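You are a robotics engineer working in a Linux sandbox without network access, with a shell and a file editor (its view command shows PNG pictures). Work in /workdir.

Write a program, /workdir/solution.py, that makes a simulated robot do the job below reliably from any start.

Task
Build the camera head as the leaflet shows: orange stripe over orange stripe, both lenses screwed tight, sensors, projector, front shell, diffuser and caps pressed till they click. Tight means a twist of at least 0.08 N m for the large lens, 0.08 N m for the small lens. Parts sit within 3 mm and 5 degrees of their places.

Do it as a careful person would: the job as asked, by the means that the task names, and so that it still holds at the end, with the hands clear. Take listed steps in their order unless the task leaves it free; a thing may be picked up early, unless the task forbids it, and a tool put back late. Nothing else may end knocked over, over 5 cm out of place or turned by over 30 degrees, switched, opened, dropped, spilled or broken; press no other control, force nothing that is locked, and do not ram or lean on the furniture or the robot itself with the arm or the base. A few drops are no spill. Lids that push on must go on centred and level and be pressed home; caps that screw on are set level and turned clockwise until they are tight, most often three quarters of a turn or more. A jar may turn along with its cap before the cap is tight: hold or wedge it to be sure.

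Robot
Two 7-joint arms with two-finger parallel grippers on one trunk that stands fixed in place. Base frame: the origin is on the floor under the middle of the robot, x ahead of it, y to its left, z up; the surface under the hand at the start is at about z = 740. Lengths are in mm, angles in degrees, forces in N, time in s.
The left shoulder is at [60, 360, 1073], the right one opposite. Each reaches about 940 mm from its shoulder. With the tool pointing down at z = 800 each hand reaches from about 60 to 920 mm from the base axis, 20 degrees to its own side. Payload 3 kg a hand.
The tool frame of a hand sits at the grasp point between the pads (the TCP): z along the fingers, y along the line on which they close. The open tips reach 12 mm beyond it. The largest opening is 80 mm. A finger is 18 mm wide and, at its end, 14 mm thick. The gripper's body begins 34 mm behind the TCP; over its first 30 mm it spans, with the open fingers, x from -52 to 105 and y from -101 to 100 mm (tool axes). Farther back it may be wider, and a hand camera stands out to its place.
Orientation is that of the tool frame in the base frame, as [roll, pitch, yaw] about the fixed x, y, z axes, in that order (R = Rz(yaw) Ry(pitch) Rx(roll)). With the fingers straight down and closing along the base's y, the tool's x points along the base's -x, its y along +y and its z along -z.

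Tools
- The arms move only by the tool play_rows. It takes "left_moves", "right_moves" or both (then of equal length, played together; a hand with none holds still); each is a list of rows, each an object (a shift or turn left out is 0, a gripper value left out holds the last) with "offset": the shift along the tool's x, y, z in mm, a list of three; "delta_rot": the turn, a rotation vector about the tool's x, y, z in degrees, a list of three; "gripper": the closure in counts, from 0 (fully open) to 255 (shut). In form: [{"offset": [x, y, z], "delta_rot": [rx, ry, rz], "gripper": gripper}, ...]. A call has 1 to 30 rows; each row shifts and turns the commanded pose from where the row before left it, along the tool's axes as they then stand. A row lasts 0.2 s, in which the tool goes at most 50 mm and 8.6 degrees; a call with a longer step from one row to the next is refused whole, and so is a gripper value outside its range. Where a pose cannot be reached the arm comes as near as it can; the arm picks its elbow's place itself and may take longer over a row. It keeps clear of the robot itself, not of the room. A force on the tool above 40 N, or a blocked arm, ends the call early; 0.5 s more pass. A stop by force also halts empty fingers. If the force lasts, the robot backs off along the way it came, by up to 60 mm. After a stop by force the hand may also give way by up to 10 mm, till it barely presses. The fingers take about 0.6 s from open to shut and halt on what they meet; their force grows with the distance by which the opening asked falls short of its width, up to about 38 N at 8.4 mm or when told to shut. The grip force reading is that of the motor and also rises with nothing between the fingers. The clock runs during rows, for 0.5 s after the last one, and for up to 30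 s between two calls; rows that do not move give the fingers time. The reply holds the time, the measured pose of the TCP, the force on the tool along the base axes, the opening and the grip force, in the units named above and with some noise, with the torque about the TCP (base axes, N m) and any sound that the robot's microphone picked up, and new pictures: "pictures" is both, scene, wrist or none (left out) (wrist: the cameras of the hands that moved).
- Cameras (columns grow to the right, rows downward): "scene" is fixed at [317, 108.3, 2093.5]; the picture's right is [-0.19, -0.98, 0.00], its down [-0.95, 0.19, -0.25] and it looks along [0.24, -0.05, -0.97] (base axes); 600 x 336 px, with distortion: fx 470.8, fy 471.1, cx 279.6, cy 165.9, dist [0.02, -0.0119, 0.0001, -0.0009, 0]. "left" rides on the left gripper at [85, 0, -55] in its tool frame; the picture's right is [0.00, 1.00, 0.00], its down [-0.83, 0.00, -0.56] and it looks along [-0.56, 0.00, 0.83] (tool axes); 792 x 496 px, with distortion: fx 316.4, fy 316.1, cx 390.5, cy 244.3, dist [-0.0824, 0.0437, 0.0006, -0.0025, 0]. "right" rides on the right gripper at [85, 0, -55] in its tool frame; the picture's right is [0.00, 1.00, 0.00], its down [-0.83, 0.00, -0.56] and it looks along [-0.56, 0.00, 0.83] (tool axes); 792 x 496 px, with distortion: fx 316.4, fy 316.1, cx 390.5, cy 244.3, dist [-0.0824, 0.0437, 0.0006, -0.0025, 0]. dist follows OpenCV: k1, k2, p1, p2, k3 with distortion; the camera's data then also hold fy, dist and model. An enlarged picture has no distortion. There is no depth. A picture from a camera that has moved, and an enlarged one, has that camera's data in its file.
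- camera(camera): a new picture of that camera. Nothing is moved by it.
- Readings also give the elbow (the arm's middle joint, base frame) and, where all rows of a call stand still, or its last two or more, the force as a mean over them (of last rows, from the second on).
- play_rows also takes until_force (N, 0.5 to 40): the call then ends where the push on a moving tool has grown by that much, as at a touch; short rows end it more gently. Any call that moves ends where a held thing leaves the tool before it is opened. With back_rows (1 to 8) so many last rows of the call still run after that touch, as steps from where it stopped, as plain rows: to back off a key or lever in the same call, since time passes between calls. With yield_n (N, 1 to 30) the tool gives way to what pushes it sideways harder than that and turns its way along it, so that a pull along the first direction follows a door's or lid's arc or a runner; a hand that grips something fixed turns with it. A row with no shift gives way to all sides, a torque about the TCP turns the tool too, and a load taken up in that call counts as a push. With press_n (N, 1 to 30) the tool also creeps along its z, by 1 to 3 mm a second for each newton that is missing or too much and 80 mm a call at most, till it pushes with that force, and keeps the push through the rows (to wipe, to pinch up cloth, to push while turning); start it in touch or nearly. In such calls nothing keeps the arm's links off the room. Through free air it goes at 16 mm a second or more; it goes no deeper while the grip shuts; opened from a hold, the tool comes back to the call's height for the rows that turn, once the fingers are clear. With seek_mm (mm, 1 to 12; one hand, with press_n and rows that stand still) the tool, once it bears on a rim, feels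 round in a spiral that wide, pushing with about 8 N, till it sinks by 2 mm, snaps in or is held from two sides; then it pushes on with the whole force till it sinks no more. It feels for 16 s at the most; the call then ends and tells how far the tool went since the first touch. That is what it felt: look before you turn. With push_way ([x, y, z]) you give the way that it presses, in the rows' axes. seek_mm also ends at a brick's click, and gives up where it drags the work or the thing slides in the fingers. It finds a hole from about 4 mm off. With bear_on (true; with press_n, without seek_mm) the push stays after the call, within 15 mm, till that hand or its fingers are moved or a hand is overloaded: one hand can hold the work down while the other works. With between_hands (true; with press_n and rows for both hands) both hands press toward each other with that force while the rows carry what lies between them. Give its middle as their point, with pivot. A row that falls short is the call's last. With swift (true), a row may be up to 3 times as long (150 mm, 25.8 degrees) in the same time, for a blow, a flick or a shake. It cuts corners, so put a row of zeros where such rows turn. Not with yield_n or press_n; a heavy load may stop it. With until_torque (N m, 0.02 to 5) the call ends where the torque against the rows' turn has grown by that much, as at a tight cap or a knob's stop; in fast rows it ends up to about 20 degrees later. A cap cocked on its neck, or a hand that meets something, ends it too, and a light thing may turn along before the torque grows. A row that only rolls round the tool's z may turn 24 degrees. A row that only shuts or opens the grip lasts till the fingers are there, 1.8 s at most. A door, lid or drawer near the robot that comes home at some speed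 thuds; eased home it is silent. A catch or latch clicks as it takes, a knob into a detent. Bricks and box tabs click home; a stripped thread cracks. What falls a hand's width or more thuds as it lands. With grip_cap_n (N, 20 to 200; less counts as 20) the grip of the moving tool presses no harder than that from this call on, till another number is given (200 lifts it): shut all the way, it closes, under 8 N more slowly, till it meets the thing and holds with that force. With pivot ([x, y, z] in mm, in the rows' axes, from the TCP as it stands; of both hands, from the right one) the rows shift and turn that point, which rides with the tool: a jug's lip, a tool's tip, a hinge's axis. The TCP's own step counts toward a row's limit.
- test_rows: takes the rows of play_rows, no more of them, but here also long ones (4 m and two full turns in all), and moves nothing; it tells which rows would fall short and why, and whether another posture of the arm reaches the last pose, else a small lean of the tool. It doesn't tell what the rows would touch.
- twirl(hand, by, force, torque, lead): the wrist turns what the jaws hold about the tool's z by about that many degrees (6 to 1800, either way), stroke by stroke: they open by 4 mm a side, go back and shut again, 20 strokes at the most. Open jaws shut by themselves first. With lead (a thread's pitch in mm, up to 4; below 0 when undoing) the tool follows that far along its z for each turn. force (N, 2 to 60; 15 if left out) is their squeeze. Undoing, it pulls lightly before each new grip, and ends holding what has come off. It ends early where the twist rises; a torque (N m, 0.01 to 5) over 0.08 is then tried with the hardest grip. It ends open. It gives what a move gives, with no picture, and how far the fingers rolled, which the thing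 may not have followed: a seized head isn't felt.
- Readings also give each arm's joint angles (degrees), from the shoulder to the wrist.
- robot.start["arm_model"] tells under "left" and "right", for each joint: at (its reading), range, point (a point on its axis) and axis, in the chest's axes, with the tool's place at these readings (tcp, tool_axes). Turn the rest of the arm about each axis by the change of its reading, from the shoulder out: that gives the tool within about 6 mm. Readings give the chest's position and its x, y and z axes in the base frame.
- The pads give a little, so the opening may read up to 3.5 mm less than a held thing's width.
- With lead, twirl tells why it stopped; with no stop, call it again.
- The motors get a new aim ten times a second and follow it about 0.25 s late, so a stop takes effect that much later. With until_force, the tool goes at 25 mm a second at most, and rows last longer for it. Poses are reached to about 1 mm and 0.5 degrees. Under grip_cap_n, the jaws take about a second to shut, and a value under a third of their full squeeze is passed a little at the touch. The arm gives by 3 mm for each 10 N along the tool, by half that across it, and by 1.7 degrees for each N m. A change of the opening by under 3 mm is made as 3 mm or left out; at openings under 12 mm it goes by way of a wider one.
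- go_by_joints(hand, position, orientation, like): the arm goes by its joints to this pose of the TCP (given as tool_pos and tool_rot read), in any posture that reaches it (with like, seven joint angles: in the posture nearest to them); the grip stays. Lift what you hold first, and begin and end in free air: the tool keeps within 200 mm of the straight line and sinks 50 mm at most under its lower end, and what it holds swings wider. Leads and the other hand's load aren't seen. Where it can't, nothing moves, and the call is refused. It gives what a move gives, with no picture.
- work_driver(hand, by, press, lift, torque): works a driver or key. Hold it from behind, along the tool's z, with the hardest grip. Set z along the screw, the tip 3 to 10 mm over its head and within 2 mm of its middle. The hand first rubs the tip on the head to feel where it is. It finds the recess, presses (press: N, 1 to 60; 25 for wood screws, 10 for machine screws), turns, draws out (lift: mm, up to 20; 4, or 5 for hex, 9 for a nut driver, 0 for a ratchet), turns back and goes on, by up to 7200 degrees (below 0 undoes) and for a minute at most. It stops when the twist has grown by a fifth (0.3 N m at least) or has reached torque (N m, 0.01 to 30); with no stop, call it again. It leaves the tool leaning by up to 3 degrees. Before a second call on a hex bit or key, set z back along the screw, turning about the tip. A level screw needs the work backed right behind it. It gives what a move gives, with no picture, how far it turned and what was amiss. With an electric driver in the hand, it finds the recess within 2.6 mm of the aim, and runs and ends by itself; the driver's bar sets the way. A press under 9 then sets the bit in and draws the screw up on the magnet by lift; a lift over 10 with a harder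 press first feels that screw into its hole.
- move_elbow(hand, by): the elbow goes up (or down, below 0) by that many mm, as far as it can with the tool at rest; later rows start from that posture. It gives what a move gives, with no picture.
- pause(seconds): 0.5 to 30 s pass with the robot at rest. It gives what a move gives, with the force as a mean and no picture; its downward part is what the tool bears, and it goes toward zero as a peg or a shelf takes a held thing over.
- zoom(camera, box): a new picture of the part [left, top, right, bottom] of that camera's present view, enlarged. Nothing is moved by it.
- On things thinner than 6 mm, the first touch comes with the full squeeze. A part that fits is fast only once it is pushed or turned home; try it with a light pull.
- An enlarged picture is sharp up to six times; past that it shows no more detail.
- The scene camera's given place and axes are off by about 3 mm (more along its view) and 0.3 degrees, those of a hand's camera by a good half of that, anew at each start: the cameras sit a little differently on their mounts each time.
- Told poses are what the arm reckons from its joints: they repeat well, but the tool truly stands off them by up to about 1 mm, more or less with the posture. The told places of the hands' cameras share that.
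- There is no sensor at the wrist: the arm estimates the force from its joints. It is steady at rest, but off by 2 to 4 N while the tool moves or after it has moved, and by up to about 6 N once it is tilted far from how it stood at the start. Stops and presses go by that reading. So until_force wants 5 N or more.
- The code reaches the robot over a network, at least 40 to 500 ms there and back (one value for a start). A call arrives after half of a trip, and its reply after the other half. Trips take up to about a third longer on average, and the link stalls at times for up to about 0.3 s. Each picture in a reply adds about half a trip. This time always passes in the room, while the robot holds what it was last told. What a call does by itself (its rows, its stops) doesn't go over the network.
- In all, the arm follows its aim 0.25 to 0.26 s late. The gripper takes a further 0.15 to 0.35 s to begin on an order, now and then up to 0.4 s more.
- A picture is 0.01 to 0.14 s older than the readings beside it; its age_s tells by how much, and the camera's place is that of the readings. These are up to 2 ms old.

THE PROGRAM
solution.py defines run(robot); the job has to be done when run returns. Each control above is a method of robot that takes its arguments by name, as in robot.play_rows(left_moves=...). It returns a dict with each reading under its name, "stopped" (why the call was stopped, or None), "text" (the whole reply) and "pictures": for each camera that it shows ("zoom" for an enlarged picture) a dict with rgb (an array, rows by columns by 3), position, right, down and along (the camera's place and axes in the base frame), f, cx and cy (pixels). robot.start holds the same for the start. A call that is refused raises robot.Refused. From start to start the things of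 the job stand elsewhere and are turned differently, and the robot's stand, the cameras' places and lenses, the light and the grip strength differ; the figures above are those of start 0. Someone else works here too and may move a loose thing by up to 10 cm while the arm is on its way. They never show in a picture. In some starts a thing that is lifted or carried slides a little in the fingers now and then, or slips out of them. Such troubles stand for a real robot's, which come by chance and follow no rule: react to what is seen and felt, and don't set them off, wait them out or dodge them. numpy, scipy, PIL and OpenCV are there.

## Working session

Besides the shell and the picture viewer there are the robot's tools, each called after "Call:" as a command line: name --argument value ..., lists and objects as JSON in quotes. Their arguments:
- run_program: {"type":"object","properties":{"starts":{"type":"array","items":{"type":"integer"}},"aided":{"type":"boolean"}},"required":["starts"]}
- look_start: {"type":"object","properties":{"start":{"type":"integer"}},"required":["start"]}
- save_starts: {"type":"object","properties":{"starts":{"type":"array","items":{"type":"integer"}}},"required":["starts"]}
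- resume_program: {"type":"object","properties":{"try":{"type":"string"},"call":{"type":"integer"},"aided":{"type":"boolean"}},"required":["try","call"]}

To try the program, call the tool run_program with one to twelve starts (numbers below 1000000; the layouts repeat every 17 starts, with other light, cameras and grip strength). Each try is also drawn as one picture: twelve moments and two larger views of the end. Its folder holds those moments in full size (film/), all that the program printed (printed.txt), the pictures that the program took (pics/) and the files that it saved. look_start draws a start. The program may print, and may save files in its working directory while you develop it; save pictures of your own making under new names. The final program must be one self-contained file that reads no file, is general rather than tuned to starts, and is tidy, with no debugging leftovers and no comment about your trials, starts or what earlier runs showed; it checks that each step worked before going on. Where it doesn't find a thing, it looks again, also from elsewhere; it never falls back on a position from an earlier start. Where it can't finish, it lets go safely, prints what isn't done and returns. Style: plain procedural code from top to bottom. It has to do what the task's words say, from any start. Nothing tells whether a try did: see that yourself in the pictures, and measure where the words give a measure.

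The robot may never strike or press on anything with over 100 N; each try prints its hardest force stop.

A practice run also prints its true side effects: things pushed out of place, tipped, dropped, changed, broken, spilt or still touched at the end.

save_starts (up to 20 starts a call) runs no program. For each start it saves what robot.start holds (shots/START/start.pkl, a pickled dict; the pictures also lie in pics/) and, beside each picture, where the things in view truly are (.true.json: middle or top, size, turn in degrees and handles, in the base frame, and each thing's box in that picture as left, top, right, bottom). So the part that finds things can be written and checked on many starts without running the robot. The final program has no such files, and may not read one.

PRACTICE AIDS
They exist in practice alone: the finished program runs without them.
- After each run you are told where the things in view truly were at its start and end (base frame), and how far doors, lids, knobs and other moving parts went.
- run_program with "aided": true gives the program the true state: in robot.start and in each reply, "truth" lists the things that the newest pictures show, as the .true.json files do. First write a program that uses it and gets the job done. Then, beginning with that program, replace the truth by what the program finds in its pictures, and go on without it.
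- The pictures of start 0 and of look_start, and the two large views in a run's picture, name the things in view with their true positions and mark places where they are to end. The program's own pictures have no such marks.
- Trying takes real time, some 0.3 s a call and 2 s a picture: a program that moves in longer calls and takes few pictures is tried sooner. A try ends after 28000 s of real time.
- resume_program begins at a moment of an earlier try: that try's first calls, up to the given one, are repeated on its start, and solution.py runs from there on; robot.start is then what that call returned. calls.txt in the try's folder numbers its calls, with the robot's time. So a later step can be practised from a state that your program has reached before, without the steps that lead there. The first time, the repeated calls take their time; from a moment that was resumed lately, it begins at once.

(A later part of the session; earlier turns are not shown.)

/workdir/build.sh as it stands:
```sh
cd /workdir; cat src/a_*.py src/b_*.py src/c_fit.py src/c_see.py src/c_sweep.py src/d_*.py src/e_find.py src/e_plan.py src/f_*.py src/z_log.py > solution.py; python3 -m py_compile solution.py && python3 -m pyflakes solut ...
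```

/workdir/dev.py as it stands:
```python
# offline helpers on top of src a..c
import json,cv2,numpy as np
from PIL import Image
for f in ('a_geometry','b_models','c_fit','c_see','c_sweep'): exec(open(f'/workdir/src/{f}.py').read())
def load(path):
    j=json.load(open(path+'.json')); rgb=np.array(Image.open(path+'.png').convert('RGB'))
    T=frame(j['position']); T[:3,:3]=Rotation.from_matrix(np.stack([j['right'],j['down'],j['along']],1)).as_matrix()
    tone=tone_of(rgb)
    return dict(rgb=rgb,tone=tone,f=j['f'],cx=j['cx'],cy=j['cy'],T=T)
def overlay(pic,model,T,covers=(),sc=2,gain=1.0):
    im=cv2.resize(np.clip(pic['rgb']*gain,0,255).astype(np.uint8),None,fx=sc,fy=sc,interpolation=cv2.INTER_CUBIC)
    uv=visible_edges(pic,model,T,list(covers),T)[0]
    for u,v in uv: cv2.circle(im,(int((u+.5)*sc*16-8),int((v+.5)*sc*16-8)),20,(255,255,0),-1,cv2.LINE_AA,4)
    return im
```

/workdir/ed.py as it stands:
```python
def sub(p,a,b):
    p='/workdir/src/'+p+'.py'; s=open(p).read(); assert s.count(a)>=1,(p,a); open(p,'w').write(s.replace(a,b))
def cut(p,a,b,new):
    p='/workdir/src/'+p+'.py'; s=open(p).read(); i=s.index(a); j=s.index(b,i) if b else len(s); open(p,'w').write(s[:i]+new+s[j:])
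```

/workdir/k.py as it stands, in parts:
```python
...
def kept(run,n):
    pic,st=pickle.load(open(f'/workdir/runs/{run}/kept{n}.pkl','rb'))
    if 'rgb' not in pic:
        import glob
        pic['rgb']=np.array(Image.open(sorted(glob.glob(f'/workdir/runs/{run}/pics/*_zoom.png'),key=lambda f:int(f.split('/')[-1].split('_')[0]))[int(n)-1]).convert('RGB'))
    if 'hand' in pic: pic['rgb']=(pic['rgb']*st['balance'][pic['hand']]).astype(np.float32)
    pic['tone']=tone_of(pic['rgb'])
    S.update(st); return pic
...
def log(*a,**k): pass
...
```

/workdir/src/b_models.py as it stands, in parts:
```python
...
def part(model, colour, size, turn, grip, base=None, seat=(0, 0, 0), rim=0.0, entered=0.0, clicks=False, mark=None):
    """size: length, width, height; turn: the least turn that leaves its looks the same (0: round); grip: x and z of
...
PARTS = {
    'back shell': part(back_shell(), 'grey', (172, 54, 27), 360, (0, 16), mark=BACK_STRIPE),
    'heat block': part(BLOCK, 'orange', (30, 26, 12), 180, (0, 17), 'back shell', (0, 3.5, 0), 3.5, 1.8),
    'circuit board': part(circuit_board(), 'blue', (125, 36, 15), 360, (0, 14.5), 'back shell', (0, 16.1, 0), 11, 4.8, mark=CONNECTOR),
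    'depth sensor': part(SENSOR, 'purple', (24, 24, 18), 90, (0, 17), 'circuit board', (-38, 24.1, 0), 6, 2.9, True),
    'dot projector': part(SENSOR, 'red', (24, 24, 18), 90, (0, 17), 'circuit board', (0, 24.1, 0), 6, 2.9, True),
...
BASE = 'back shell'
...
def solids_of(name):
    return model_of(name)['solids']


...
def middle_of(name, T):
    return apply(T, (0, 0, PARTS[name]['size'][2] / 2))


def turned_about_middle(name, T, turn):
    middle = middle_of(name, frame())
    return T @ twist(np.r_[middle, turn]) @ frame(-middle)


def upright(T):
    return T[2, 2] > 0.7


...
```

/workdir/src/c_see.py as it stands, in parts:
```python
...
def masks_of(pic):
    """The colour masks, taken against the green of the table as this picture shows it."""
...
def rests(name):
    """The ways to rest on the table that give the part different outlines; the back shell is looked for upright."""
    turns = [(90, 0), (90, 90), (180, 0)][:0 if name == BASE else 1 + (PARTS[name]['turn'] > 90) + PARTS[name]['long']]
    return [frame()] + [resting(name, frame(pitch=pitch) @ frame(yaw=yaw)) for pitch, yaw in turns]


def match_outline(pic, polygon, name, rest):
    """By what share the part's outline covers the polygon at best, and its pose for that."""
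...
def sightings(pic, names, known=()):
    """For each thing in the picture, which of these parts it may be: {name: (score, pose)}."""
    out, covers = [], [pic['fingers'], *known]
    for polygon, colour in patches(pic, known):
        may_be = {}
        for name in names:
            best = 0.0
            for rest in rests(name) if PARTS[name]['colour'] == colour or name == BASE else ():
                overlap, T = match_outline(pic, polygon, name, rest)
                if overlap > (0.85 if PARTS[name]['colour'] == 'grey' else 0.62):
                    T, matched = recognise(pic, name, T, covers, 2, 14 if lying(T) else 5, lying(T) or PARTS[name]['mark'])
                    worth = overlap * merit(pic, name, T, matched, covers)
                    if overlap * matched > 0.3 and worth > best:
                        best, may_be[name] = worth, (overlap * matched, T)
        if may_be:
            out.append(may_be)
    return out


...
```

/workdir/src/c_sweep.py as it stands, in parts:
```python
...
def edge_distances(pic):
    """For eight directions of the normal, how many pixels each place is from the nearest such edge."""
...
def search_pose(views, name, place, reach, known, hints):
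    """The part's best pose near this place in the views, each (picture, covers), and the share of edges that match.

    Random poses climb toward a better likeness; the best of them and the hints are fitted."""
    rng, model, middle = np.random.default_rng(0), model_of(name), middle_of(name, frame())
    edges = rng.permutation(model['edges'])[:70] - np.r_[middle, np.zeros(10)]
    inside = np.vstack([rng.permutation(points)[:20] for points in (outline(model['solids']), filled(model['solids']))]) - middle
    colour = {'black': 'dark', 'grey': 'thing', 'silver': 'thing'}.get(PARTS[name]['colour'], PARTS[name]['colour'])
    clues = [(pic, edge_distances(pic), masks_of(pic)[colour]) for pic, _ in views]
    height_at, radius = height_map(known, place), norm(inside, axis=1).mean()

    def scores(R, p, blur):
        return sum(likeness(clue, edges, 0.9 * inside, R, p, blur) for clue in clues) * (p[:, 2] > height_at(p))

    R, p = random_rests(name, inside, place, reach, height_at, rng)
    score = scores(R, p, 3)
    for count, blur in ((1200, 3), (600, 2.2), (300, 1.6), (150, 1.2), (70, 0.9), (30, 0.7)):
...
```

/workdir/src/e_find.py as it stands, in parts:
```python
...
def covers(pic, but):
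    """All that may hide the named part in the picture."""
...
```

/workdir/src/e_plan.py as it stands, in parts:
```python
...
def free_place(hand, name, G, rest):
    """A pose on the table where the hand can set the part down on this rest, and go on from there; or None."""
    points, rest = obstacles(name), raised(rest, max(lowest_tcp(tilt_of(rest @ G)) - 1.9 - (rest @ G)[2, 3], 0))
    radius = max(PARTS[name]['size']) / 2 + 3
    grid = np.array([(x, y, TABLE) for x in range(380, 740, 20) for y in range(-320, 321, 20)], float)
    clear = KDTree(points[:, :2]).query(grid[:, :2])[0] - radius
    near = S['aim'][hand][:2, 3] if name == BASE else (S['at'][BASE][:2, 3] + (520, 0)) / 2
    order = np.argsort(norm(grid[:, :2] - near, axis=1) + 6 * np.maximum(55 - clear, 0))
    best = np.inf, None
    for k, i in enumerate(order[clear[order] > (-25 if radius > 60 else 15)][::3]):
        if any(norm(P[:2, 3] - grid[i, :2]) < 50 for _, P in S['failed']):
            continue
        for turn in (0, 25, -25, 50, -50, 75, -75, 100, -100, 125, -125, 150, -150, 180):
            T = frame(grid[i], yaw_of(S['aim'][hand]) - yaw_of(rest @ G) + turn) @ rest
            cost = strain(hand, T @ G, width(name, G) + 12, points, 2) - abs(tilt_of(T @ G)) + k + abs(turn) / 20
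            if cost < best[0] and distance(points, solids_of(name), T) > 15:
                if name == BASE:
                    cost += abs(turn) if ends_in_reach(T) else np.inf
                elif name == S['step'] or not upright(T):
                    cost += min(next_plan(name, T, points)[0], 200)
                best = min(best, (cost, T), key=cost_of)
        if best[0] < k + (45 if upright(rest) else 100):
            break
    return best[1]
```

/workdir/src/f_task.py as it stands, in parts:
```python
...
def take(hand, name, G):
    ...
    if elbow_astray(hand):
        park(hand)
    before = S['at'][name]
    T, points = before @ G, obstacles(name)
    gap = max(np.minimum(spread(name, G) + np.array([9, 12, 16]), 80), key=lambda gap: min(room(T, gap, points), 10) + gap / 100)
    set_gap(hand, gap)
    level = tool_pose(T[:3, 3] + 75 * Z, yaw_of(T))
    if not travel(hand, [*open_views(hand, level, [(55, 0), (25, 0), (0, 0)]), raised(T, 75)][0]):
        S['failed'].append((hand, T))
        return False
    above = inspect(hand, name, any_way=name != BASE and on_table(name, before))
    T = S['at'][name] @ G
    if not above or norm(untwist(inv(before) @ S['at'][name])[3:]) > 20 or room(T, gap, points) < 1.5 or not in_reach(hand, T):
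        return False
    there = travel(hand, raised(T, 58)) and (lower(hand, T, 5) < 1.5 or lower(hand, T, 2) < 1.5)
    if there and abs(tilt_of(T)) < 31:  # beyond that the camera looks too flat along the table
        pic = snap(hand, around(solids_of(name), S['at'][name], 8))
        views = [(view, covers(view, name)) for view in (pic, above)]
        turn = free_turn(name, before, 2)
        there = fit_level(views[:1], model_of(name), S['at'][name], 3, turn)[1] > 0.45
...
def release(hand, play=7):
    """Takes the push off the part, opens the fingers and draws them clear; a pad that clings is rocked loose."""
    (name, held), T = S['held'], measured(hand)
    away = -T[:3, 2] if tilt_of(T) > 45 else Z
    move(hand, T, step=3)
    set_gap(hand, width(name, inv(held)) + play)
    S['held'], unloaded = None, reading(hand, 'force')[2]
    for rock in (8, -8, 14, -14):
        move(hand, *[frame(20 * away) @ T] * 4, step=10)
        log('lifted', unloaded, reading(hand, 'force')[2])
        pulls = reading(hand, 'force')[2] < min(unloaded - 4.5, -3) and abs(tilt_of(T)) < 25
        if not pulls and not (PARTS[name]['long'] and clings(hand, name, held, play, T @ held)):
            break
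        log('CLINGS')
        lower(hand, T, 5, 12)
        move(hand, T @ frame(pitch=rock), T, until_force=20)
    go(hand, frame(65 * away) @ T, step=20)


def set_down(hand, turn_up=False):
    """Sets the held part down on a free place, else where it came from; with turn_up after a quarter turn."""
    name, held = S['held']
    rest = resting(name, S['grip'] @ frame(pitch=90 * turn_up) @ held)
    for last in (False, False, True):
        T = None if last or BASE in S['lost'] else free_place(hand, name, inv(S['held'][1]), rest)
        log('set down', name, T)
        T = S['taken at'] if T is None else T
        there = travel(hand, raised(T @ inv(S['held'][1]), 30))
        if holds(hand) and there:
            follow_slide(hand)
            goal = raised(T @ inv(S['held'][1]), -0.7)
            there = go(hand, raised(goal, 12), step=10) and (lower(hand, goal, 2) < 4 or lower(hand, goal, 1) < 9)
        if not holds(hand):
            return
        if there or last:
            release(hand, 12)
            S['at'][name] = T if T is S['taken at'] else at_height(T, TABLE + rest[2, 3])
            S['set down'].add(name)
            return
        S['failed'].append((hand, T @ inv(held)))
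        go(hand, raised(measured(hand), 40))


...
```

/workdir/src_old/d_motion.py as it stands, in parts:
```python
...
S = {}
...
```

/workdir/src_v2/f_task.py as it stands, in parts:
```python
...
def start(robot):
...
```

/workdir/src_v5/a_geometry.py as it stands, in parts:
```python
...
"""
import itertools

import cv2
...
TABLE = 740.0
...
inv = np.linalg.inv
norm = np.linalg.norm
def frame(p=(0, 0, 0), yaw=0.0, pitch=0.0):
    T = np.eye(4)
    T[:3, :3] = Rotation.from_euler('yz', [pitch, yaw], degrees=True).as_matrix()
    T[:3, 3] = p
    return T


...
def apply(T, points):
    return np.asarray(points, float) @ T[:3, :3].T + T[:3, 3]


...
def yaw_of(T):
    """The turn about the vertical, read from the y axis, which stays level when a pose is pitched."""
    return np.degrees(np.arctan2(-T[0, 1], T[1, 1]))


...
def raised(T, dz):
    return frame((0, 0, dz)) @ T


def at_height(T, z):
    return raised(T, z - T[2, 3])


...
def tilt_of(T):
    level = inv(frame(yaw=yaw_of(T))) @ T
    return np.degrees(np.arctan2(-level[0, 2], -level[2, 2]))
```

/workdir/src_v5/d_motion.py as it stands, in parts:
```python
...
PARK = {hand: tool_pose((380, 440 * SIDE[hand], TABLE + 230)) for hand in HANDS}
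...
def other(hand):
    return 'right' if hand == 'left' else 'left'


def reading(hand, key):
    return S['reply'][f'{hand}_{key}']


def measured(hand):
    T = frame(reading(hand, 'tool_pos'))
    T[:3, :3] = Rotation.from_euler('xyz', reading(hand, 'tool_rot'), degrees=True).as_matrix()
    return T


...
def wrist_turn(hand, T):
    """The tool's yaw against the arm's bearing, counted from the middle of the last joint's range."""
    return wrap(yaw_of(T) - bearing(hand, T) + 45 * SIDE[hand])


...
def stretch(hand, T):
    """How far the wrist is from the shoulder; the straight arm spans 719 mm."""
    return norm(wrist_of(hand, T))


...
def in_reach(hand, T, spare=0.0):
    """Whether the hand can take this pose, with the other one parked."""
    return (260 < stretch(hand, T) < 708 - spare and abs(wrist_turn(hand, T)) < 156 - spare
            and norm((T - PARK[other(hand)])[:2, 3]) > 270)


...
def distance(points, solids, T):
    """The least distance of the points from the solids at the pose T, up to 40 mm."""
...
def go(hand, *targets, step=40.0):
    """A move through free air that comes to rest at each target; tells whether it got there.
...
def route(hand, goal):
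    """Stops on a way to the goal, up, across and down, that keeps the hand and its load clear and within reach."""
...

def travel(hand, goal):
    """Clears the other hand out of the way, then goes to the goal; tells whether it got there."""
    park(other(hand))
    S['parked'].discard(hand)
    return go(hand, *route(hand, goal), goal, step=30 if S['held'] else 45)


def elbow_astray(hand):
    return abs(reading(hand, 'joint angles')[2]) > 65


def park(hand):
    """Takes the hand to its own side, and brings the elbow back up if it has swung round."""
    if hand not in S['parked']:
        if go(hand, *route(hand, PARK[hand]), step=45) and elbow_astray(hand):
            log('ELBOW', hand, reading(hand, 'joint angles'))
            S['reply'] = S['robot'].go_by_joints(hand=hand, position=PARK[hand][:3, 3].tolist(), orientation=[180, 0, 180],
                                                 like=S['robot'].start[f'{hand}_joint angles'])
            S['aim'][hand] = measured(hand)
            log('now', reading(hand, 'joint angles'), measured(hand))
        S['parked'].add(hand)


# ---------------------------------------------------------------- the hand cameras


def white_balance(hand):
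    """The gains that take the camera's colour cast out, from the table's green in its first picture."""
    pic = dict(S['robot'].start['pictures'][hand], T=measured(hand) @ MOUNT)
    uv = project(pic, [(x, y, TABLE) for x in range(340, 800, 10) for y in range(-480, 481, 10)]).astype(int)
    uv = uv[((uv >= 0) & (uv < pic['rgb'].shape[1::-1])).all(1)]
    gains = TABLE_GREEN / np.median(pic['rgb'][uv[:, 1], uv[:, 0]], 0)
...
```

Call:
resume_program --try "050_start6" --call 214

```text
start 6: the program ran to its end; ended at 422 s after 7 calls; force stops 0; side effects: none; picture: runs/051_start6/film.png
truly, at the start (base frame, mm): camera back shell middle [680.0, -83.0, 753.0], turned -93.0 degrees; copper heat block middle [718.0, 94.0, 746.0], turned 114.0 degrees; circuit board middle [521.0, 11.0, 747.0], turned -29.0 degrees; end bumper middle [600.0, 201.0, 762.0], turned -166.0 degrees; end bumper middle [668.0, 244.0, 762.0], turned 131.0 degrees; depth sensor middle [754.0, -29.0, 749.0], turned -65.0 degrees; dot projector middle [769.0, 197.0, 749.0], turned -51.0 degrees; colour sensor middle [743.0, 249.0, 749.0], turned 6.0 degrees; camera front shell middle [603.0, -297.0, 758.0], turned -119.0 degrees; large lens middle [806.0, -106.0, 758.0], turned -66.0 degrees; large lens cap middle [802.0, -222.0, 746.0], turned 103.0 degrees; small lens middle [740.0, -225.0, 755.0], turned -82.0 degrees; small lens cap middle [769.0, -292.0, 746.0], turned -89.0 degrees; projector diffuser middle [704.0, -317.0, 747.0], turned -78.0 degrees; leaflet middle [974.0, 20.0, 873.0], turned -96.0 degrees
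truly, at the end (base frame, mm): camera back shell middle [680.0, -83.0, 753.0], turned -93.0 degrees; copper heat block middle [718.0, 94.0, 746.0], turned 114.0 degrees; circuit board middle [520.0, -40.0, 747.0], turned -83.0 degrees; end bumper middle [600.0, 201.0, 762.0], turned -166.0 degrees; end bumper middle [668.0, 244.0, 762.0], turned 131.0 degrees; depth sensor middle [754.0, -29.0, 749.0], turned -65.0 degrees; dot projector middle [769.0, 197.0, 749.0], turned -51.0 degrees; colour sensor middle [743.0, 249.0, 749.0], turned 6.0 degrees; camera front shell middle [382.0, -139.0, 817.0], turned 60.0 degrees; large lens middle [806.0, -106.0, 758.0], turned -66.0 degrees; large lens cap middle [802.0, -222.0, 746.0], turned 103.0 degrees; small lens middle [740.0, -225.0, 755.0], turned -82.0 degrees; small lens cap middle [769.0, -292.0, 746.0], turned -89.0 degrees; projector diffuser middle [704.0, -317.0, 747.0], turned -78.0 degrees
left [[ 2.600e-01  8.700e-01  4.200e-01  3.458e+02]
 [ 4.600e-01 -4.900e-01  7.400e-01 -2.016e+02]
 [ 8.500e-01  1.000e-02 -5.300e-01  8.977e+02]
 [ 0.000e+00  0.000e+00  0.000e+00  1.000e+00]] [71.5, 54.6, 6.5, 65.9, -41.9, 106.6, -36.2] [148.0, 68.1, 1189.0] 58.00180827206071
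up -> every row is in reach
down -> every row is in reach
level -> left hand would fall short: row 2, 3, 4, 5, 6, 7 (row 2: the arm would meet the other arm; short by 0.0 mm and 3.0 degrees; another posture of the arm reaches the last pose)
fwd -> every row is in reach
side -> every row is in reach
play up None clock: 418.3
left_tool_pos: [345.5, -202.0, 927.1]
left_tool_rot: [179.5, -58.0, 61.0]
left_force: [-0.1, 0.7, -1.6]
left_moment: [-0.17, -0.05, -0.04]
left_finger_gap: 70.0
left_grip_force: 0.1
left_joint angles: [71.6, 52.1, 6.6, 66.1, -42.0, 108.5, -37.6]
left_elbow: [145.9, 72.8, 1203.1]
right_t [-0.3 -0.4 29.4]
joints None clock: 422.1
left_tool_pos: [379.6, 440.2, 969.7]
left_tool_rot: [180.0, 0.2, 179.8]
left_force: [-0.9, -0.9, -0.7]
left_moment: [-0.04, -0.08, -0.21]
left_finger_gap: 70.0
left_grip_force: 0.0
left_joint angles: [9.8, -33.7, -26.8, 164.7, -19.8, 47.6, 0.4]
left_elbow: [-46.0, 416.0, 1377.0]
right_t [379.6 440.2 969.7]
```

```bash
cd /workdir; for s in 1 4 15; do echo "--- $s"; awk '/FLIPPED front/{f=1} f' runs/050_start$s/log.txt | grep -v "^[0-9]* look\|lifted\|route" | cut -c1-150 | head -48; done
```

```text
--- 1
313 FLIPPED front shell (520.0 -120.0 776.0 y178.9) -1.0000000000000004
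322 close front shell 0.9 [520.2 -119.3 758.9] (520.0 -119.3 776.9 y-1.1) #53
322 close front shell 0.9 [520.2 -119.3 758.9] (520.0 -119.3 776.9 y-1.1) #54
322 close front shell 0.9 [520.2 -119.3 758.9] (520.0 -119.3 776.9 y-1.1) #55
342 close front shell 0.9 [520.1 -119.4 758.6] (520.0 -119.4 776.6 y178.9) #56
342 close front shell 0.9 [520.1 -119.4 758.6] (520.0 -119.4 776.6 y178.9) #57
342 close front shell 0.9 [520.1 -119.4 758.6] (520.0 -119.4 776.6 y178.9) #58
342 plan front shell True 40.9 right (0, 148)
364 any rest 0.76 0.79 (519.6 -119.3 776.0 y-1.1)
364 inspect front shell 0.76 (519.9 -119.3 776.0 y178.9) [-0.2 -0.1 -0.1] #59
378 gripped 53.8 36.4
378 in hand 0.9 0.9 [-0.82 -1.42 -0.88] #60
378 SLID front shell [-0.8 -0.1 -1.4 0 -0.9 -0.1] True
380 set down front shell (515.7 -102.5 816.5 y103.9 lean90)
386 in hand 0.96 0.96 [-0.06 0.15 -0.01] #61
394 clings? 0.24 [0.21 0.19] #62
395 plan front shell True 34.2 right (0, 58)
400 any rest 0.18 0.3 (524.1 -140.1 816.5 y103.7 lean90)
400 inspect front shell 0.3 (524.1 -140.1 816.5 y103.7 lean90) [0 0.8 -0.4] #63
417 close front shell 0.63 [542.2 -206.2 757.4] (542.0 -206.9 775.3 y-75.7) #64
417 close front shell 0.63 [542.2 -206.2 757.4] (542.0 -206.9 775.3 y-75.7) #65
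417 close front shell 0.63 [542.2 -206.2 757.4] (542.0 -206.9 775.3 y-75.7) #66
437 close front shell 0.82 [544.2 -216.7 759.1] (544.0 -216.8 777.1 y-76.1) #67
437 close front shell 0.82 [544.2 -216.7 759.1] (544.0 -216.8 777.1 y-76.1) #68
437 close front shell 0.82 [544.2 -216.7 759.1] (544.0 -216.8 777.1 y-76.1) #69
437 plan front shell True 39.7 right (180, 148)
455 inspect front shell 0.88 (543.6 -216.7 776.0 y-76.1) [0.1 -0.7 0] #70
464 gripped 53.8 35.9
464 in hand 0.98 0.98 [-0.05 -1.63 -1.13] #71
464 SLID front shell [-0.1 -0.2 -1.6 0 -1.1 -0.2] True
466 set down front shell (515.7 -102.5 816.5 y-76.0 lean90)
471 in hand 0.94 0.94 [-0.05 0 -0.17] #72
478 clings? 0.26 [0.24 0.21] #73
480 plan front shell True 34.2 right (-180, 58)
484 any rest 0.17 0.27 (522.8 -140.7 816.5 y103.6 lean90)
484 inspect front shell 0.27 (522.8 -140.7 816.5 y103.6 lean90) [0 -2.3 0] #74
501 close front shell 0.54 [543.3 -209.7 755.9] (544.0 -209.5 737.9 y104.0) #75
501 close front shell 0.54 [543.3 -209.7 755.9] (544.0 -209.5 737.9 y104.0) #76
501 close front shell 0.54 [543.3 -209.7 755.9] (544.0 -209.5 737.9 y104.0) #77
523 close front shell 0.93 [543.8 -216.8 759] (543.7 -216.9 777.0 y-76.0) #78
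523 close front shell 0.93 [543.8 -216.8 759] (543.7 -216.9 777.0 y-76.0) #79
523 close front shell 0.93 [543.8 -216.8 759] (543.7 -216.9 777.0 y-76.0) #80
523 plan front shell True 39.7 right (-180, 148)
542 inspect front shell 0.81 (543.4 -216.6 776.0 y-76.0) [0.4 -0.3 0] #81
551 gripped 53.8 35.9
551 in hand 0.97 0.97 [-0.08 -1.6 -0.84] #82
551 SLID front shell [-0.1 -0.1 -1.6 0.1 -0.8 -0.1] True
553 set down front shell (515.6 -102.5 816.5 y-75.9 lean90)
--- 4
467 FLIPPED front shell (380.0 -180.0 776.0 y-76.8) -0.9999999999999999
478 close front shell 0.94 [379 -179.4 758.3] (378.9 -179.5 776.3 y-77.5) #69
478 close front shell 0.94 [379 -179.4 758.3] (378.9 -179.5 776.3 y-77.5) #70
478 close front shell 0.94 [379 -179.4 758.3] (378.9 -179.5 776.3 y-77.5) #71
498 close front shell 0.94 [379.2 -179.3 758.1] (379.1 -179.4 776.1 y-77.5) #72
498 close front shell 0.94 [379.2 -179.3 758.1] (379.1 -179.4 776.1 y-77.5) #73
498 close front shell 0.94 [379.2 -179.3 758.1] (379.1 -179.4 776.1 y-77.5) #74
498 plan front shell True 59.4 right (-180, 148)
517 inspect front shell 0.92 (378.9 -179.6 776.0 y-77.5) [-0.2 -0.4 0] #75
526 gripped 53.8 34.4
526 in hand 0.91 0.92 [0.32 -0.92 -1.12] #76
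528 set down front shell (376.1 -162.4 816.5 y-77.5 lean90)
532 in hand 0.93 0.94 [0.31 -1.09 -1.74] #77
539 clings? 0.88 [0.24 0.28] #78
541 plan front shell True 34.3 right (-180, 58)
545 any rest 0.79 0.8 (375.2 -162.9 816.5 y-77.8 lean90)
545 inspect front shell 0.79 (375.2 -162.9 816.5 y-77.9 lean90) [0 -1 0] #79
559 gripped 53.9 34.6
559 in hand 0.89 0.89 [-0.38 0.26 0.14] #80
561 set down front shell (380.0 -180.0 740.0 y-77.9)
565 in hand 0.96 0.96 [-0.1 -0.03 -0.1] #81
573 clings? 0.97 [0.37 0.36] #82
574 plan front shell True 1.5 right (180, 0)
579 inspect front shell 0.93 (379.5 -180.3 740.0 y-78.1) [0.2 -0.6 -0.1] #83
584 at grip True [0.03 0.34 -0.54] #84
587 gripped 53.9 34.0
587 in hand 0.97 0.97 [-0.01 0.03 -0.02] #85
589 UPRIGHT front shell
589 set down front shell (380.0 -180.0 740.0 y-78.1)
590 in hand 0.96 0.96 [0.01 0.07 -0.01] #86
597 clings? 0.97 [0.27 0.31] #87
--- 15
329 FLIPPED front shell (420.0 -220.0 776.0 y40.2) -0.9999999999999999
339 close front shell 0.92 [421.6 -221.3 758.3] (421.7 -221.4 776.3 y40.2) #53
339 close front shell 0.92 [421.6 -221.3 758.3] (421.7 -221.4 776.3 y40.2) #54
339 close front shell 0.92 [421.6 -221.3 758.3] (421.7 -221.4 776.3 y40.2) #55
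360 close front shell 0.94 [421.5 -221.3 758.2] (421.6 -221.4 776.2 y40.2) #56
360 close front shell 0.94 [421.5 -221.3 758.2] (421.6 -221.4 776.2 y40.2) #57
360 close front shell 0.94 [421.5 -221.3 758.2] (421.6 -221.4 776.2 y40.2) #58
360 plan front shell False 6.9 right (0, 180)
384 inspect front shell 0.98 (421.6 -221.1 776.0 y40.1) [-0.2 0.1 0.1] #59
389 at grip True [-0.13 -0.12 0.11] #60
392 gripped 53.5 35.1
392 in hand 0.91 0.91 [0.01 0.19 -0.05] #61
394 set down front shell (480.0 -220.0 776.0 y65.2)
396 in hand 0.93 0.93 [0.03 0.1 -0.12] #62
403 clings? 0.89 [0.32 0.31] #63
405 plan front shell True 39.8 left (-180, 148)
416 inspect front shell 0.9 (480.2 -219.9 776.0 y65.1) [-0.1 -0.2 0.1] #64
424 gripped 53.5 35.2
424 in hand 0.93 0.84 [0.25 -1.95 -1.73] #65
424 SLID front shell [0.3 0 -2 -0.1 -1.7 0.1] True
425 set down front shell (492.4 283.7 816.5 y65.0 lean90)
431 in hand 0.8 0.8 [-0.04 0.15 0.12] #66
438 clings? 0.22 [0.21 0.18] #67
439 plan front shell True 34.8 left (-180, 58)
444 any rest 0.33 0.35 (505.8 321.9 816.5 y-114.0 lean90)
444 inspect front shell 0.33 (503.7 292.6 816.5 y68.7 lean90) [0 -6.5 0] #68
461 close front shell 0.95 [542.6 390.8 757.7] (542.6 390.8 775.7 y65.1) #69
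461 close front shell 0.95 [542.6 390.8 757.7] (542.6 390.8 775.7 y65.1) #70
461 close front shell 0.95 [542.6 390.8 757.7] (542.6 390.8 775.7 y65.1) #71
481 close front shell 0.94 [542.4 391 758.3] (542.5 391.1 776.3 y-115.0) #72
481 close front shell 0.94 [542.4 391 758.3] (542.5 391.1 776.3 y-115.0) #73
481 close front shell 0.94 [542.4 391 758.3] (542.5 391.1 776.3 y-115.0) #74
481 plan front shell True 40.2 left (0, 148)
501 inspect front shell 0.93 (542.3 391.3 776.0 y-115.1) [0.2 -0.2 0] #75
509 gripped 53.5 35.0
509 in hand 0.94 0.94 [-0.03 -1.69 -1.66] #76
509 SLID front shell [0 0 -1.7 -0.1 -1.7 0] True
511 set down front shell (492.3 283.7 816.5 y-115.2 lean90)
516 in hand 0.84 0.84 [-0.08 0.21 0.12] #77
522 clings? 0.23 [0.17 0.19] #78
524 plan front shell True 34.8 left (0, 58)
529 any rest 0.31 0.37 (513.0 321.1 816.5 y-116.1 lean90)
529 inspect front shell 0.31 (502.7 290.8 816.5 y-113.1 lean90) [0 6.4 0] #79
546 close front shell 0.95 [545.3 392 757.4] (545.2 391.9 775.4 y65.0) #80
546 close front shell 0.95 [545.3 392 757.4] (545.2 391.9 775.4 y65.0) #81
546 close front shell 0.95 [545.3 392 757.4] (545.2 391.9 775.4 y65.0) #82
568 close front shell 0.94 [545 392 758.3] (545.1 392.1 776.3 y-115.1) #83
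568 close front shell 0.94 [545 392 758.3] (545.1 392.1 776.3 y-115.1) #84
```

```bash
cd /workdir; cat k.py; awk '/FLIPPED circuit/{f=1} f' runs/050_start6/log.txt | head -8 | cut -c1-150;  awk '/FLIPPED circuit/{f=1} f' runs/050_start12/log.txt | head -8 | cut -c1-150
```

```text
# k.py run n [names...]: overlay of kept pictures
import sys,pickle
exec(open('/workdir/dev.py').read())
def kept(run,n):
    pic,st=pickle.load(open(f'/workdir/runs/{run}/kept{n}.pkl','rb'))
    if 'rgb' not in pic:
        import glob
        pic['rgb']=np.array(Image.open(sorted(glob.glob(f'/workdir/runs/{run}/pics/*_zoom.png'),key=lambda f:int(f.split('/')[-1].split('_')[0]))[int(n)-1]).convert('RGB'))
    if 'hand' in pic: pic['rgb']=(pic['rgb']*st['balance'][pic['hand']]).astype(np.float32)
    pic['tone']=tone_of(pic['rgb'])
    S.update(st); return pic
for f in ('d_motion','e_find','e_plan'): exec(open(f'/workdir/src/{f}.py').read())
def log(*a,**k): pass
if __name__=='__main__':
    ims=[]
    for n in sys.argv[2].split(','):
        pic=kept(sys.argv[1],n); im=None
        for name in sys.argv[3:]:
            T=S['at'][name] if name in S['at'] else seat_of(name)
            o=overlay(pic,model_of(name),T,covers(pic,name),sc=1); im=o if im is None else np.maximum(im,o)
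            print(n,name,len(visible_edges(pic,model_of(name),T,covers(pic,name),T)[0]))
        ims.append(cv2.resize((np.clip(pic['rgb'],0,255).astype(np.uint8) if im is None else im)[::-1,::-1],(640,400)))
    while len(ims)%2: ims.append(ims[0]*0)
    Image.fromarray(np.vstack([np.hstack(ims[i:i+2]) for i in range(0,len(ims),2)])).save('pics/a.png')
118 FLIPPED circuit board (520.0 -40.0 755.0 y96.2) -1.0000000000000007
130 close circuit board 0.0 [0 0 7.5] (0.0 0.0 0.0 y-0.0) #20
130 close circuit board 0.0 [0 0 7.5] (0.0 0.0 0.0 y-0.0) #21
130 close circuit board 0.0 [0 0 7.5] (0.0 0.0 0.0 y-0.0) #22
145 look 450.0 -40.0 #23
153 look 490.0 90.0 #24
161 look 490.0 -170.0 #25
169 look 690 200 #26
163 FLIPPED circuit board (420.0 -220.0 755.0 y135.2) -1.0000000000000002
175 close circuit board 0.39 [513.7 -129.9 809.8] (514.7 -137.3 809.1 y96.5 lean85) #27
175 close circuit board 0.39 [513.7 -129.9 809.8] (514.7 -137.3 809.1 y96.5 lean85) #28
175 close circuit board 0.39 [513.7 -129.9 809.8] (514.7 -137.3 809.1 y96.5 lean85) #29
191 look 350.0 -220.0 #30
195 look 390.0 -90.0 #31
198 look 390.0 -350.0 #32
206 look 690 200 #33
```

```bash
cd /workdir; python3 k.py 050_start6 20,21,23,24 >/dev/null
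```

```text
(no output)
```

View /workdir/pics/a.png

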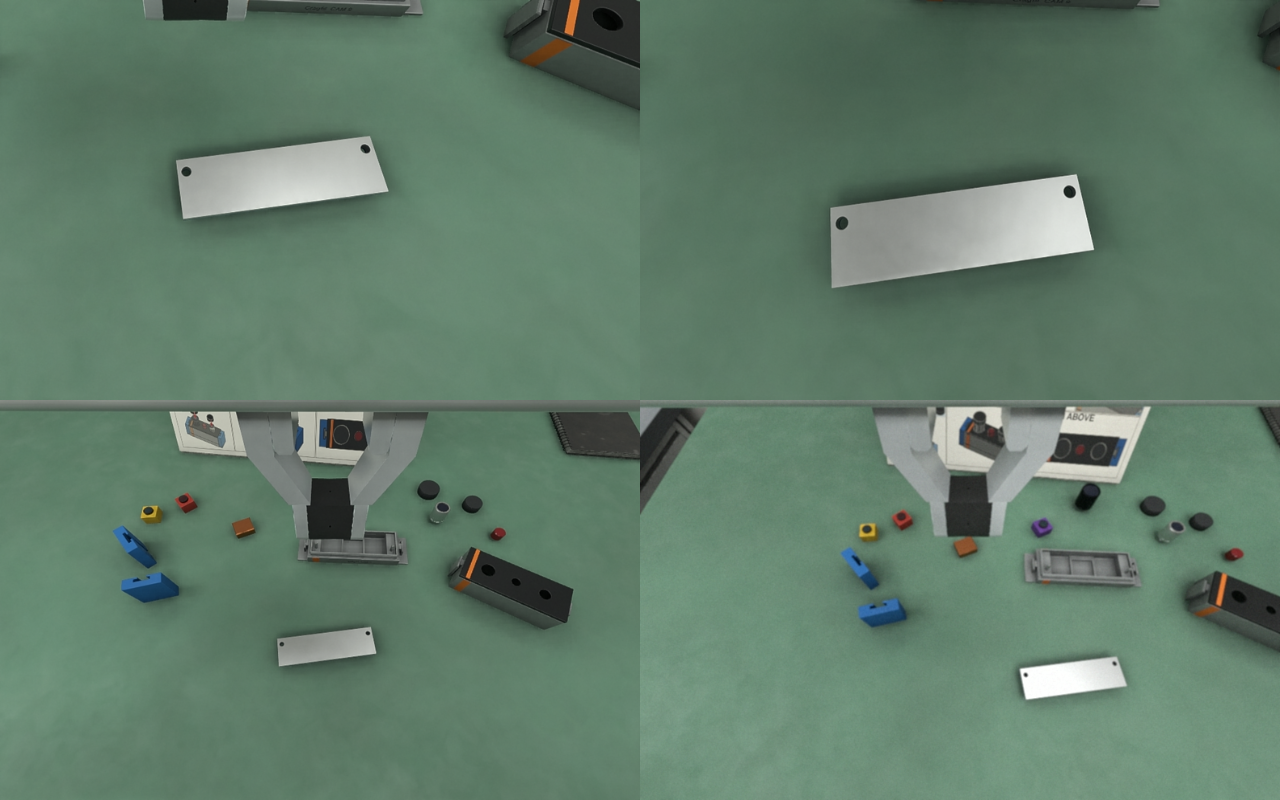

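```bash
cd /workdir; cp -r src src_v6; cat > /tmp/e.py <<'E'
from ed import *
sub('b_models', '''def upright(T):''', '''def colour_of(name, T):
    """The part's colour from above at the pose T: the circuit board's underside is bare metal."""
    return 'grey' if name == 'circuit board' and T[2, 2] < -0.7 else PARTS[name]['colour']


def upright(T):''')
sub('c_see', '''            for rest in rests(name) if PARTS[name]['colour'] == colour or name == BASE else ():
                overlap, T = match_outline(pic, polygon, name, rest)
                if overlap > (0.85 if PARTS[name]['colour'] == 'grey' else 0.62):''',
'''            for rest in [rest for rest in rests(name) if colour_of(name, rest) == colour or name == BASE]:
                overlap, T = match_outline(pic, polygon, name, rest)
                if overlap > (0.85 if colour_of(name, rest) == 'grey' else 0.62):''')
sub('c_sweep', '''    colour = {'black': 'dark', 'grey': 'thing', 'silver': 'thing'}.get(PARTS[name]['colour'], PARTS[name]['colour'])
    clues = [(pic, edge_distances(pic), masks_of(pic)[colour]) for pic, _ in views]''',
'''    colours = [colour_of(name, frame(pitch=pitch)) for pitch in (0, 180)]
    colours = [{'black': 'dark', 'grey': 'thing', 'silver': 'thing'}.get(colour, colour) for colour in colours]
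    clues = [(pic, edge_distances(pic), np.mean([masks_of(pic)[colour] for colour in colours], 0)) for pic, _ in views]''')
sub('d_motion', '''    return (260 < stretch(hand, T) < 708 - spare and abs(wrist_turn(hand, T)) < 156 - spare
            and norm((T - PARK[other(hand)])[:2, 3]) > 270)
''', '''    tip_and_wrist = apply(T, [(0, 0, 0), (0, 0, -207)])[:, :2]
    return (260 < stretch(hand, T) < 708 - spare and abs(wrist_turn(hand, T)) < 156 - spare and tip_and_wrist[1, 0] > 230
            and norm(tip_and_wrist - PARK[other(hand)][:2, 3], axis=1).min() > 270)


def drawn_off(name, T, by):
    """The tool's pose drawn away from the part: upward, but along a tool that leans far over a long part."""
    return T @ frame(-by * Z) if PARTS[name]['long'] and tilt_of(T) > 45 else raised(T, by)
''')
sub('f_task', '''    away = -T[:3, 2] if tilt_of(T) > 45 else Z
''', '')
sub('f_task', '*[frame(20 * away) @ T] * 4', '*[drawn_off(name, T, 20)] * 4')
sub('f_task', 'go(hand, frame(65 * away) @ T, step=20)', 'go(hand, drawn_off(name, T, 65), step=20)')
sub('e_plan', '''            if cost < best[0] and distance(points, solids_of(name), T) > 15:''',
'''            if cost < best[0] and distance(points, solids_of(name), T) > 15 and in_reach(hand, drawn_off(name, T @ G, 50)):''')
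sub('f_task', '''            goal = raised(T @ inv(S['held'][1]), -0.7)
''', '''            # On its end the front shell stands on a rail, and would rock over if it were set down leaning to its open side.
            lean = -2 * round(T[2, 0]) * Y if name == 'front shell' and turn_up else np.zeros(3)
            goal = raised(turned_about_middle(name, T, lean) @ inv(S['held'][1]), -0.7)
''')
cut('d_motion', 'def travel(hand, goal):', '# ---------------------------------------------------------------- the hand cameras', '''def travel(hand, goal):
    """Clears the other hand out of the way, then goes to the goal; tells whether it got there."""
    if not park(other(hand)):
        return False
    S['parked'].discard(hand)
    return go(hand, *route(hand, goal), goal, step=30 if S['held'] else 45)


def elbow_astray(hand):
    return abs(reading(hand, 'joint angles')[2]) > 65


def park(hand):
    """Takes the hand to its own side; tells whether it is there.

    It goes by its joints, from well above the table, if rows don't get it there or the elbow has swung round."""
    if hand not in S['parked'] and (not go(hand, *route(hand, PARK[hand]), step=45) or elbow_astray(hand)):
        log('ELBOW', hand, reading(hand, 'joint angles'))
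        go(hand, at_height(measured(hand), max(measured(hand)[2, 3], PARK[hand][2, 3])))
        if measured(hand)[2, 3] > TABLE + 170:
            with contextlib.suppress(S['robot'].Refused):
                S['reply'] = S['robot'].go_by_joints(hand=hand, position=PARK[hand][:3, 3].tolist(), orientation=[180, 0, 180],
                                                     like=S['robot'].start[f'{hand}_joint angles'])
            S['aim'][hand] = measured(hand)
            log('now', reading(hand, 'joint angles'), measured(hand))
    if norm((measured(hand) - PARK[hand])[:3, 3]) < 40:
        S['parked'].add(hand)
    return hand in S['parked']


''')
sub('a_geometry', 'import itertools\n', 'import contextlib\nimport itertools\n')
sub('f_task', '''        S['failed'].append((hand, T))
        return False
    above = ''', '''        S['failed'].append((hand, T))
        park(hand)
        return False
    above = ''')
E
cat ed.py; PYTHONPATH=/workdir python3 /tmp/e.py; sh build.sh; grep -n "def travel" -A32 src/d_motion.py | tail -8; cat sw3.py | head -40; cat dev.py | head -20
```

```text
def sub(p,a,b):
    p='/workdir/src/'+p+'.py'; s=open(p).read(); assert s.count(a)>=1,(p,a); open(p,'w').write(s.replace(a,b))
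def cut(p,a,b,new):
    p='/workdir/src/'+p+'.py'; s=open(p).read(); i=s.index(a); j=s.index(b,i) if b else len(s); open(p,'w').write(s[:i]+new+s[j:])
222-    if norm((measured(hand) - PARK[hand])[:3, 3]) < 40:
223-        S['parked'].add(hand)
224-    return hand in S['parked']
225-
226-
227-# ---------------------------------------------------------------- the hand cameras
228-
229-
import sys,re,time,glob
args=sys.argv[1:]
sys.argv=['x']; __name__='lib'
exec(open('/workdir/k.py').read())
for f in sorted(glob.glob(f'runs/{args[0]}_*/log.txt')):
    r=f.split('/')[1]; L=open(f).read().split('\n'); groups={}
    for i,l in enumerate(L):
        m=re.match(r'(\d+) close ([a-z ]+) (\S+) \[(.*?)\] (.*) #(\d+)',l)
        if m and m[2] in args: groups.setdefault((m[1],m[2],m[3],m[4],m[5]),[]).append((i,int(m[6])))
    for (t,name,m,c,pose),g in list(groups.items())[:4]:
        c=np.array(c.split(),float)
        if c[0]<1: continue
        pics=[kept(r,n) for _,n in g]; S['lost']={name}; S['held']=None
        views=[(p,covers(p,name)) for p in pics]; t0=time.time()
        wide=pics[0]['f']<520
        T,mm=search_pose(views,name,c[:2]+(wide*25),95 if wide else 10,views[0][1][1:],[])
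        print(r[4:],t,name[:5],round(pics[0]['f']),m,c.round(),pose.split()[-1],'=>',round(mm,2),middle_of(name,T).round(),T[2,:3].round(1),round(time.time()-t0),flush=True)
# offline helpers on top of src a..c
import json,cv2,numpy as np
from PIL import Image
for f in ('a_geometry','b_models','c_fit','c_see','c_sweep'): exec(open(f'/workdir/src/{f}.py').read())
def load(path):
    j=json.load(open(path+'.json')); rgb=np.array(Image.open(path+'.png').convert('RGB'))
    T=frame(j['position']); T[:3,:3]=Rotation.from_matrix(np.stack([j['right'],j['down'],j['along']],1)).as_matrix()
    tone=tone_of(rgb)
    return dict(rgb=rgb,tone=tone,f=j['f'],cx=j['cx'],cy=j['cy'],T=T)
def overlay(pic,model,T,covers=(),sc=2,gain=1.0):
    im=cv2.resize(np.clip(pic['rgb']*gain,0,255).astype(np.uint8),None,fx=sc,fy=sc,interpolation=cv2.INTER_CUBIC)
    uv=visible_edges(pic,model,T,list(covers),T)[0]
    for u,v in uv: cv2.circle(im,(int((u+.5)*sc*16-8),int((v+.5)*sc*16-8)),20,(255,255,0),-1,cv2.LINE_AA,4)
    return im
```

```bash
cd /workdir; cat > tb.py <<'E'
import sys,re,time,glob
sys.argv=['x']; __name__='lib'
exec(open('/workdir/k.py').read())
name='circuit board'
for f in sorted(glob.glob('runs/050_*/log.txt')):
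    r=f.split('/')[1]; L=open(f).read().split('\n')
    i=[k for k,l in enumerate(L) if 'FLIPPED circuit' in l][0]
    place=np.array(re.search(r'\((\S+) (\S+)',L[i]).groups(),float)
    ns=[int(l.split('#')[1]) for l in L[i+1:i+4] if 'close' in l]
    pics=[kept(r,n) for n in ns]; S['lost']={name}; S['held']=None
    views=[(p,covers(p,name)) for p in pics]
    T,mm=search_pose(views,name,place+20,95,views[0][1][1:],[])
    print(r,L[i][26:],'=>',round(mm,2),middle_of(name,T).round(1),T[2,:3].round(2),round(yaw_of(T)))
    for l in [l for l in L[i+1:i+9] if ' look ' in l][:3]:
        p=kept(r,int(l.split('#')[1])); S['lost']={name}
        known=[(solids_of(n),T) for n,T in S['at'].items() if n!=name]+S['paper']
        print('   ',[(round(m[name][0],2),middle_of(name,m[name][1]).round(),m[name][1][2,2].round(),round(yaw_of(m[name][1]))) for m in sightings(p,[name],known)])
E
python3 tb.py
```

```text
050_start1 (400.0 20.0 755.0 y-110.6) -1.0000000000000007 => 0.92 [400.1  20.1 747.8] [-0.  0. -1.] -110
    [(np.float64(0.98), array([400.,  20., 747.]), np.float64(-1.0), -110)]
    [(np.float64(0.99), array([400.,  20., 747.]), np.float64(-1.0), -110)]
    [(np.float64(0.81), array([400.,  21., 748.]), np.float64(-1.0), -110)]
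050_start12 (420.0 -220.0 755.0 y135.2) -1.0000000000000002 => 0.59 [ 525.9 -112.3  802.9] [ 0.91  0.42 -0.01] -43
    [(np.float64(0.96), array([ 421., -221.,  748.]), np.float64(-1.0), 134)]
    [(np.float64(0.98), array([ 422., -221.,  747.]), np.float64(-1.0), 135)]
    [(np.float64(0.77), array([ 421., -221.,  748.]), np.float64(-1.0), 135)]
050_start15 (440.0 -20.0 755.0 y52.4) -0.9999999999999999 => 0.77 [534.1   1.2 803.4] [-0.79  0.35  0.5 ] 17
    [(np.float64(0.94), array([440., -22., 748.]), np.float64(-1.0), 53)]
    [(np.float64(0.76), array([440., -22., 748.]), np.float64(-1.0), 52)]
    [(np.float64(0.95), array([440., -22., 747.]), np.float64(-1.0), 52)]
050_start4 (500.0 -20.0 755.0 y-121.3) -1.0000000000000007 => 0.63 [578.5 -90.4 803.5] [-0.91  0.    0.42] -9
    [(np.float64(0.97), array([500., -21., 748.]), np.float64(-1.0), -122)]
    [(np.float64(0.98), array([500., -20., 747.]), np.float64(-1.0), -121)]
    [(np.float64(0.97), array([500., -20., 747.]), np.float64(-1.0), -122)]
050_start6 (520.0 -40.0 755.0 y96.2) -1.0000000000000007 => 0.92 [520.3 -39.8 747.6] [-0.01 -0.03 -1.  ] 98
    [(np.float64(0.98), array([520., -40., 747.]), np.float64(-1.0), 98)]
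    [(np.float64(0.9), array([520., -42., 748.]), np.float64(-1.0), 97)]
    [(np.float64(0.97), array([520., -39., 747.]), np.float64(-1.0), 97)]
050_start9 (440.0 20.0 755.0 y44.5) -0.9999999999999996 => 0.88 [441.   20.9 747.3] [-0.   -0.01 -1.  ] 45
    [(np.float64(0.96), array([441.,  21., 748.]), np.float64(-1.0), 45)]
    [(np.float64(0.82), array([441.,  21., 748.]), np.float64(-1.0), 45)]
```

```bash
cd /workdir; for r in 031 033 038 042 045 046; do timeout 400 python3 sw3.py $r "circuit board" 2>&1 | cut -c1-150; done | head -40; cat ps.py | head -50
```

```text
start1004 161 circu 447 0.77 [335. 313. 749.] y-94.3) => 0.83 [335. 313. 748.] [-0. -0.  1.] 11
start1004 178 circu 723 0.87 [335. 313. 748.] y-94.3) => 0.87 [335. 313. 748.] [-0. -0.  1.] 12
start1004 268 circu 446 0.47 [607.  89. 762.] lean20) => 0.41 [608.  81. 763.] [ 0.1 -0.3  0.9] 12
start1004 343 circu 472 0.53 [608.  90. 761.] lean20) => 0.5 [608.  87. 756.] [-0.  -0.4  0.9] 12
start1026 126 circu 455 0.77 [617. -79. 748.] y-92.9) => 0.75 [617. -79. 748.] [-0. -0.  1.] 11
start1026 143 circu 745 0.94 [617. -79. 748.] y-92.9) => 0.93 [617. -79. 748.] [0. 0. 1.] 11
start1026 178 circu 455 0.81 [563. -79. 748.] y-89.9) => 0.79 [564. -79. 748.] [ 0. -0.  1.] 12
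start1026 195 circu 759 0.93 [564. -79. 748.] y-89.7) => 0.93 [564. -79. 748.] [-0.  0.  1.] 12
start1061 128 circu 447 0.71 [484. 260. 749.] y28.2) => 0.77 [484. 260. 747.] [0. 0. 1.] 11
start1061 147 circu 456 0.8 [483. 260. 748.] y27.9) => 0.79 [483. 260. 747.] [-0.  0.  1.] 11
start174 118 circu 454 0.73 [ 626. -168.  766.] lean7) => 0.72 [ 626. -168.  766.] [0.  0.1 1. ] 12
start174 135 circu 688 0.87 [ 625. -168.  766.] lean8) => 0.86 [ 625. -168.  766.] [-0.   0.1  1. ] 13
start174 171 circu 452 0.78 [ 623. -167.  766.] lean9) => 0.77 [ 623. -167.  766.] [-0.   0.2  1. ] 13
start174 188 circu 696 0.88 [ 623. -167.  766.] lean10) => 0.88 [ 623. -167.  766.] [-0.   0.2  1. ] 14
start177 112 circu 449 0.87 [527. 174. 747.] y24.2) => 0.87 [527. 174. 747.] [ 0. -0.  1.] 13
start177 130 circu 455 0.92 [527. 174. 748.] y24.1) => 0.92 [527. 174. 748.] [-0.  0.  1.] 13
start182 149 circu 450 0.81 [517.  12. 748.] lean4) => 0.8 [517.  12. 748.] [ 0. -0.  1.] 13
start182 165 circu 464 0.86 [517.  12. 748.] y-162.7) => 0.86 [517.  12. 748.] [ 0. -0.  1.] 13
import sys,time
A=sys.argv[1:]; sys.argv=['x']; __name__='lib'
exec(open('/workdir/k.py').read())
exec(open('/workdir/src/f_task.py').read())
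L=pickle.load(open('layouts.pkl','rb'))
names=list(PARTS)
RNG={n:(np.min([L[k][0][n][:2,3] for k in L],0)-15,np.max([L[k][0][n][:2,3] for k in L],0)+15) for n in names}
def sample(seed):
    r=np.random.default_rng(seed); S['fitted']=[BASE]
    while True:
        at0,leaf=L[r.choice(list(L))]; at={}; pts=leaf[leaf[:,2]<770]
        for n in sorted(names,key=lambda n:-PARTS[n]['size'][0]):
            for _ in range(200):
                p=np.clip(at0[n][:2,3]+r.normal(0,45,2),*RNG[n]); T=frame((*p,TABLE),r.uniform(0,360))
                if n=='small lens' and r.random()<0.25: T=T@resting(n,frame(pitch=90))
                q=apply(T,filled(solids_of(n)))
                behind=q[:,0].max()>np.interp(q[:,1].mean(),*leaf[leaf[:,2]<741][:45][:,[1,0]].T)-19
                if not behind and KDTree(pts[:,:2]).query(q[:,:2])[0].min()>21: at[n]=T; pts=np.vstack([pts,q]); break
            else: break
        if len(at)==len(names): return at,leaf
EV=[]
def take(hand,name,G):
    T=S['at'][name]@G; S['parked']={other(hand)}; S['aim'][hand]=raised(T,25); S['aim'][other(hand)]=PARK[other(hand)]
    S['held']=name,squared(name,inv(G),Y); S['taken at']=S['at'].pop(name) if name!=BASE else S['at'][name]; S['grip']=T
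    pts=obstacles(); 
    return True
def holds(hand): return bool(S['held'])
def set_down(hand,turn_up=False):
    name,held=S['held']; rest=resting(name,S['grip']@frame(pitch=90*turn_up)@held)
    T=free_place(hand,name,inv(held),rest)
    EV.append(f"down:{name}{'' if T is not None else ':NOPLACE'}")
    S['at'][name]=S['taken at'] if T is None else at_height(T,TABLE+rest[2,3]); S['set down'].add(name); S['held']=None
    S['aim'][hand]=raised(S['at'][name]@inv(held),60)
def put_in(hand,name,G):
    c,turn=best_seat(hand,name,G,obstacles())
    if c>60: EV.append(f'seat{c:.0f}:{name}')
    S['aim'][hand]=raised(seat_of(name,turn)@G,60)
    if PARTS[name]['turn']==90 and name not in S['turned'] and R.random()<0.5:
        S['held']=(name,S['held'][1]@frame(yaw=90)); S['taken at']=S['taken at']@frame(yaw=90); S['turned'].add(name); return False
    S['held']=None
    if 'lens' in name: S['at'][BASE]=S['at'][BASE]@frame(yaw=-R.uniform(0,8))
    return True
def drag(name):
    EV.append('DRAG:'+name); return False
for seed in range(int(A[0]),int(A[1])):
    at,leaf=sample(seed); R=np.random.default_rng(seed); EV.clear()
    S.update({'at':dict(at),'leaflet':leaf,'fitted':[BASE],'held':None,'failed':[],'parked':set(HANDS),'set down':set(),'lost':set(),'turned':set(),
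      'shoulder':{h:np.array([60,360*SIDE[h],1073.]) for h in HANDS},'aim':dict(PARK)})
    reading=lambda h,k:np.zeros(7)
    t=time.time(); build()
```

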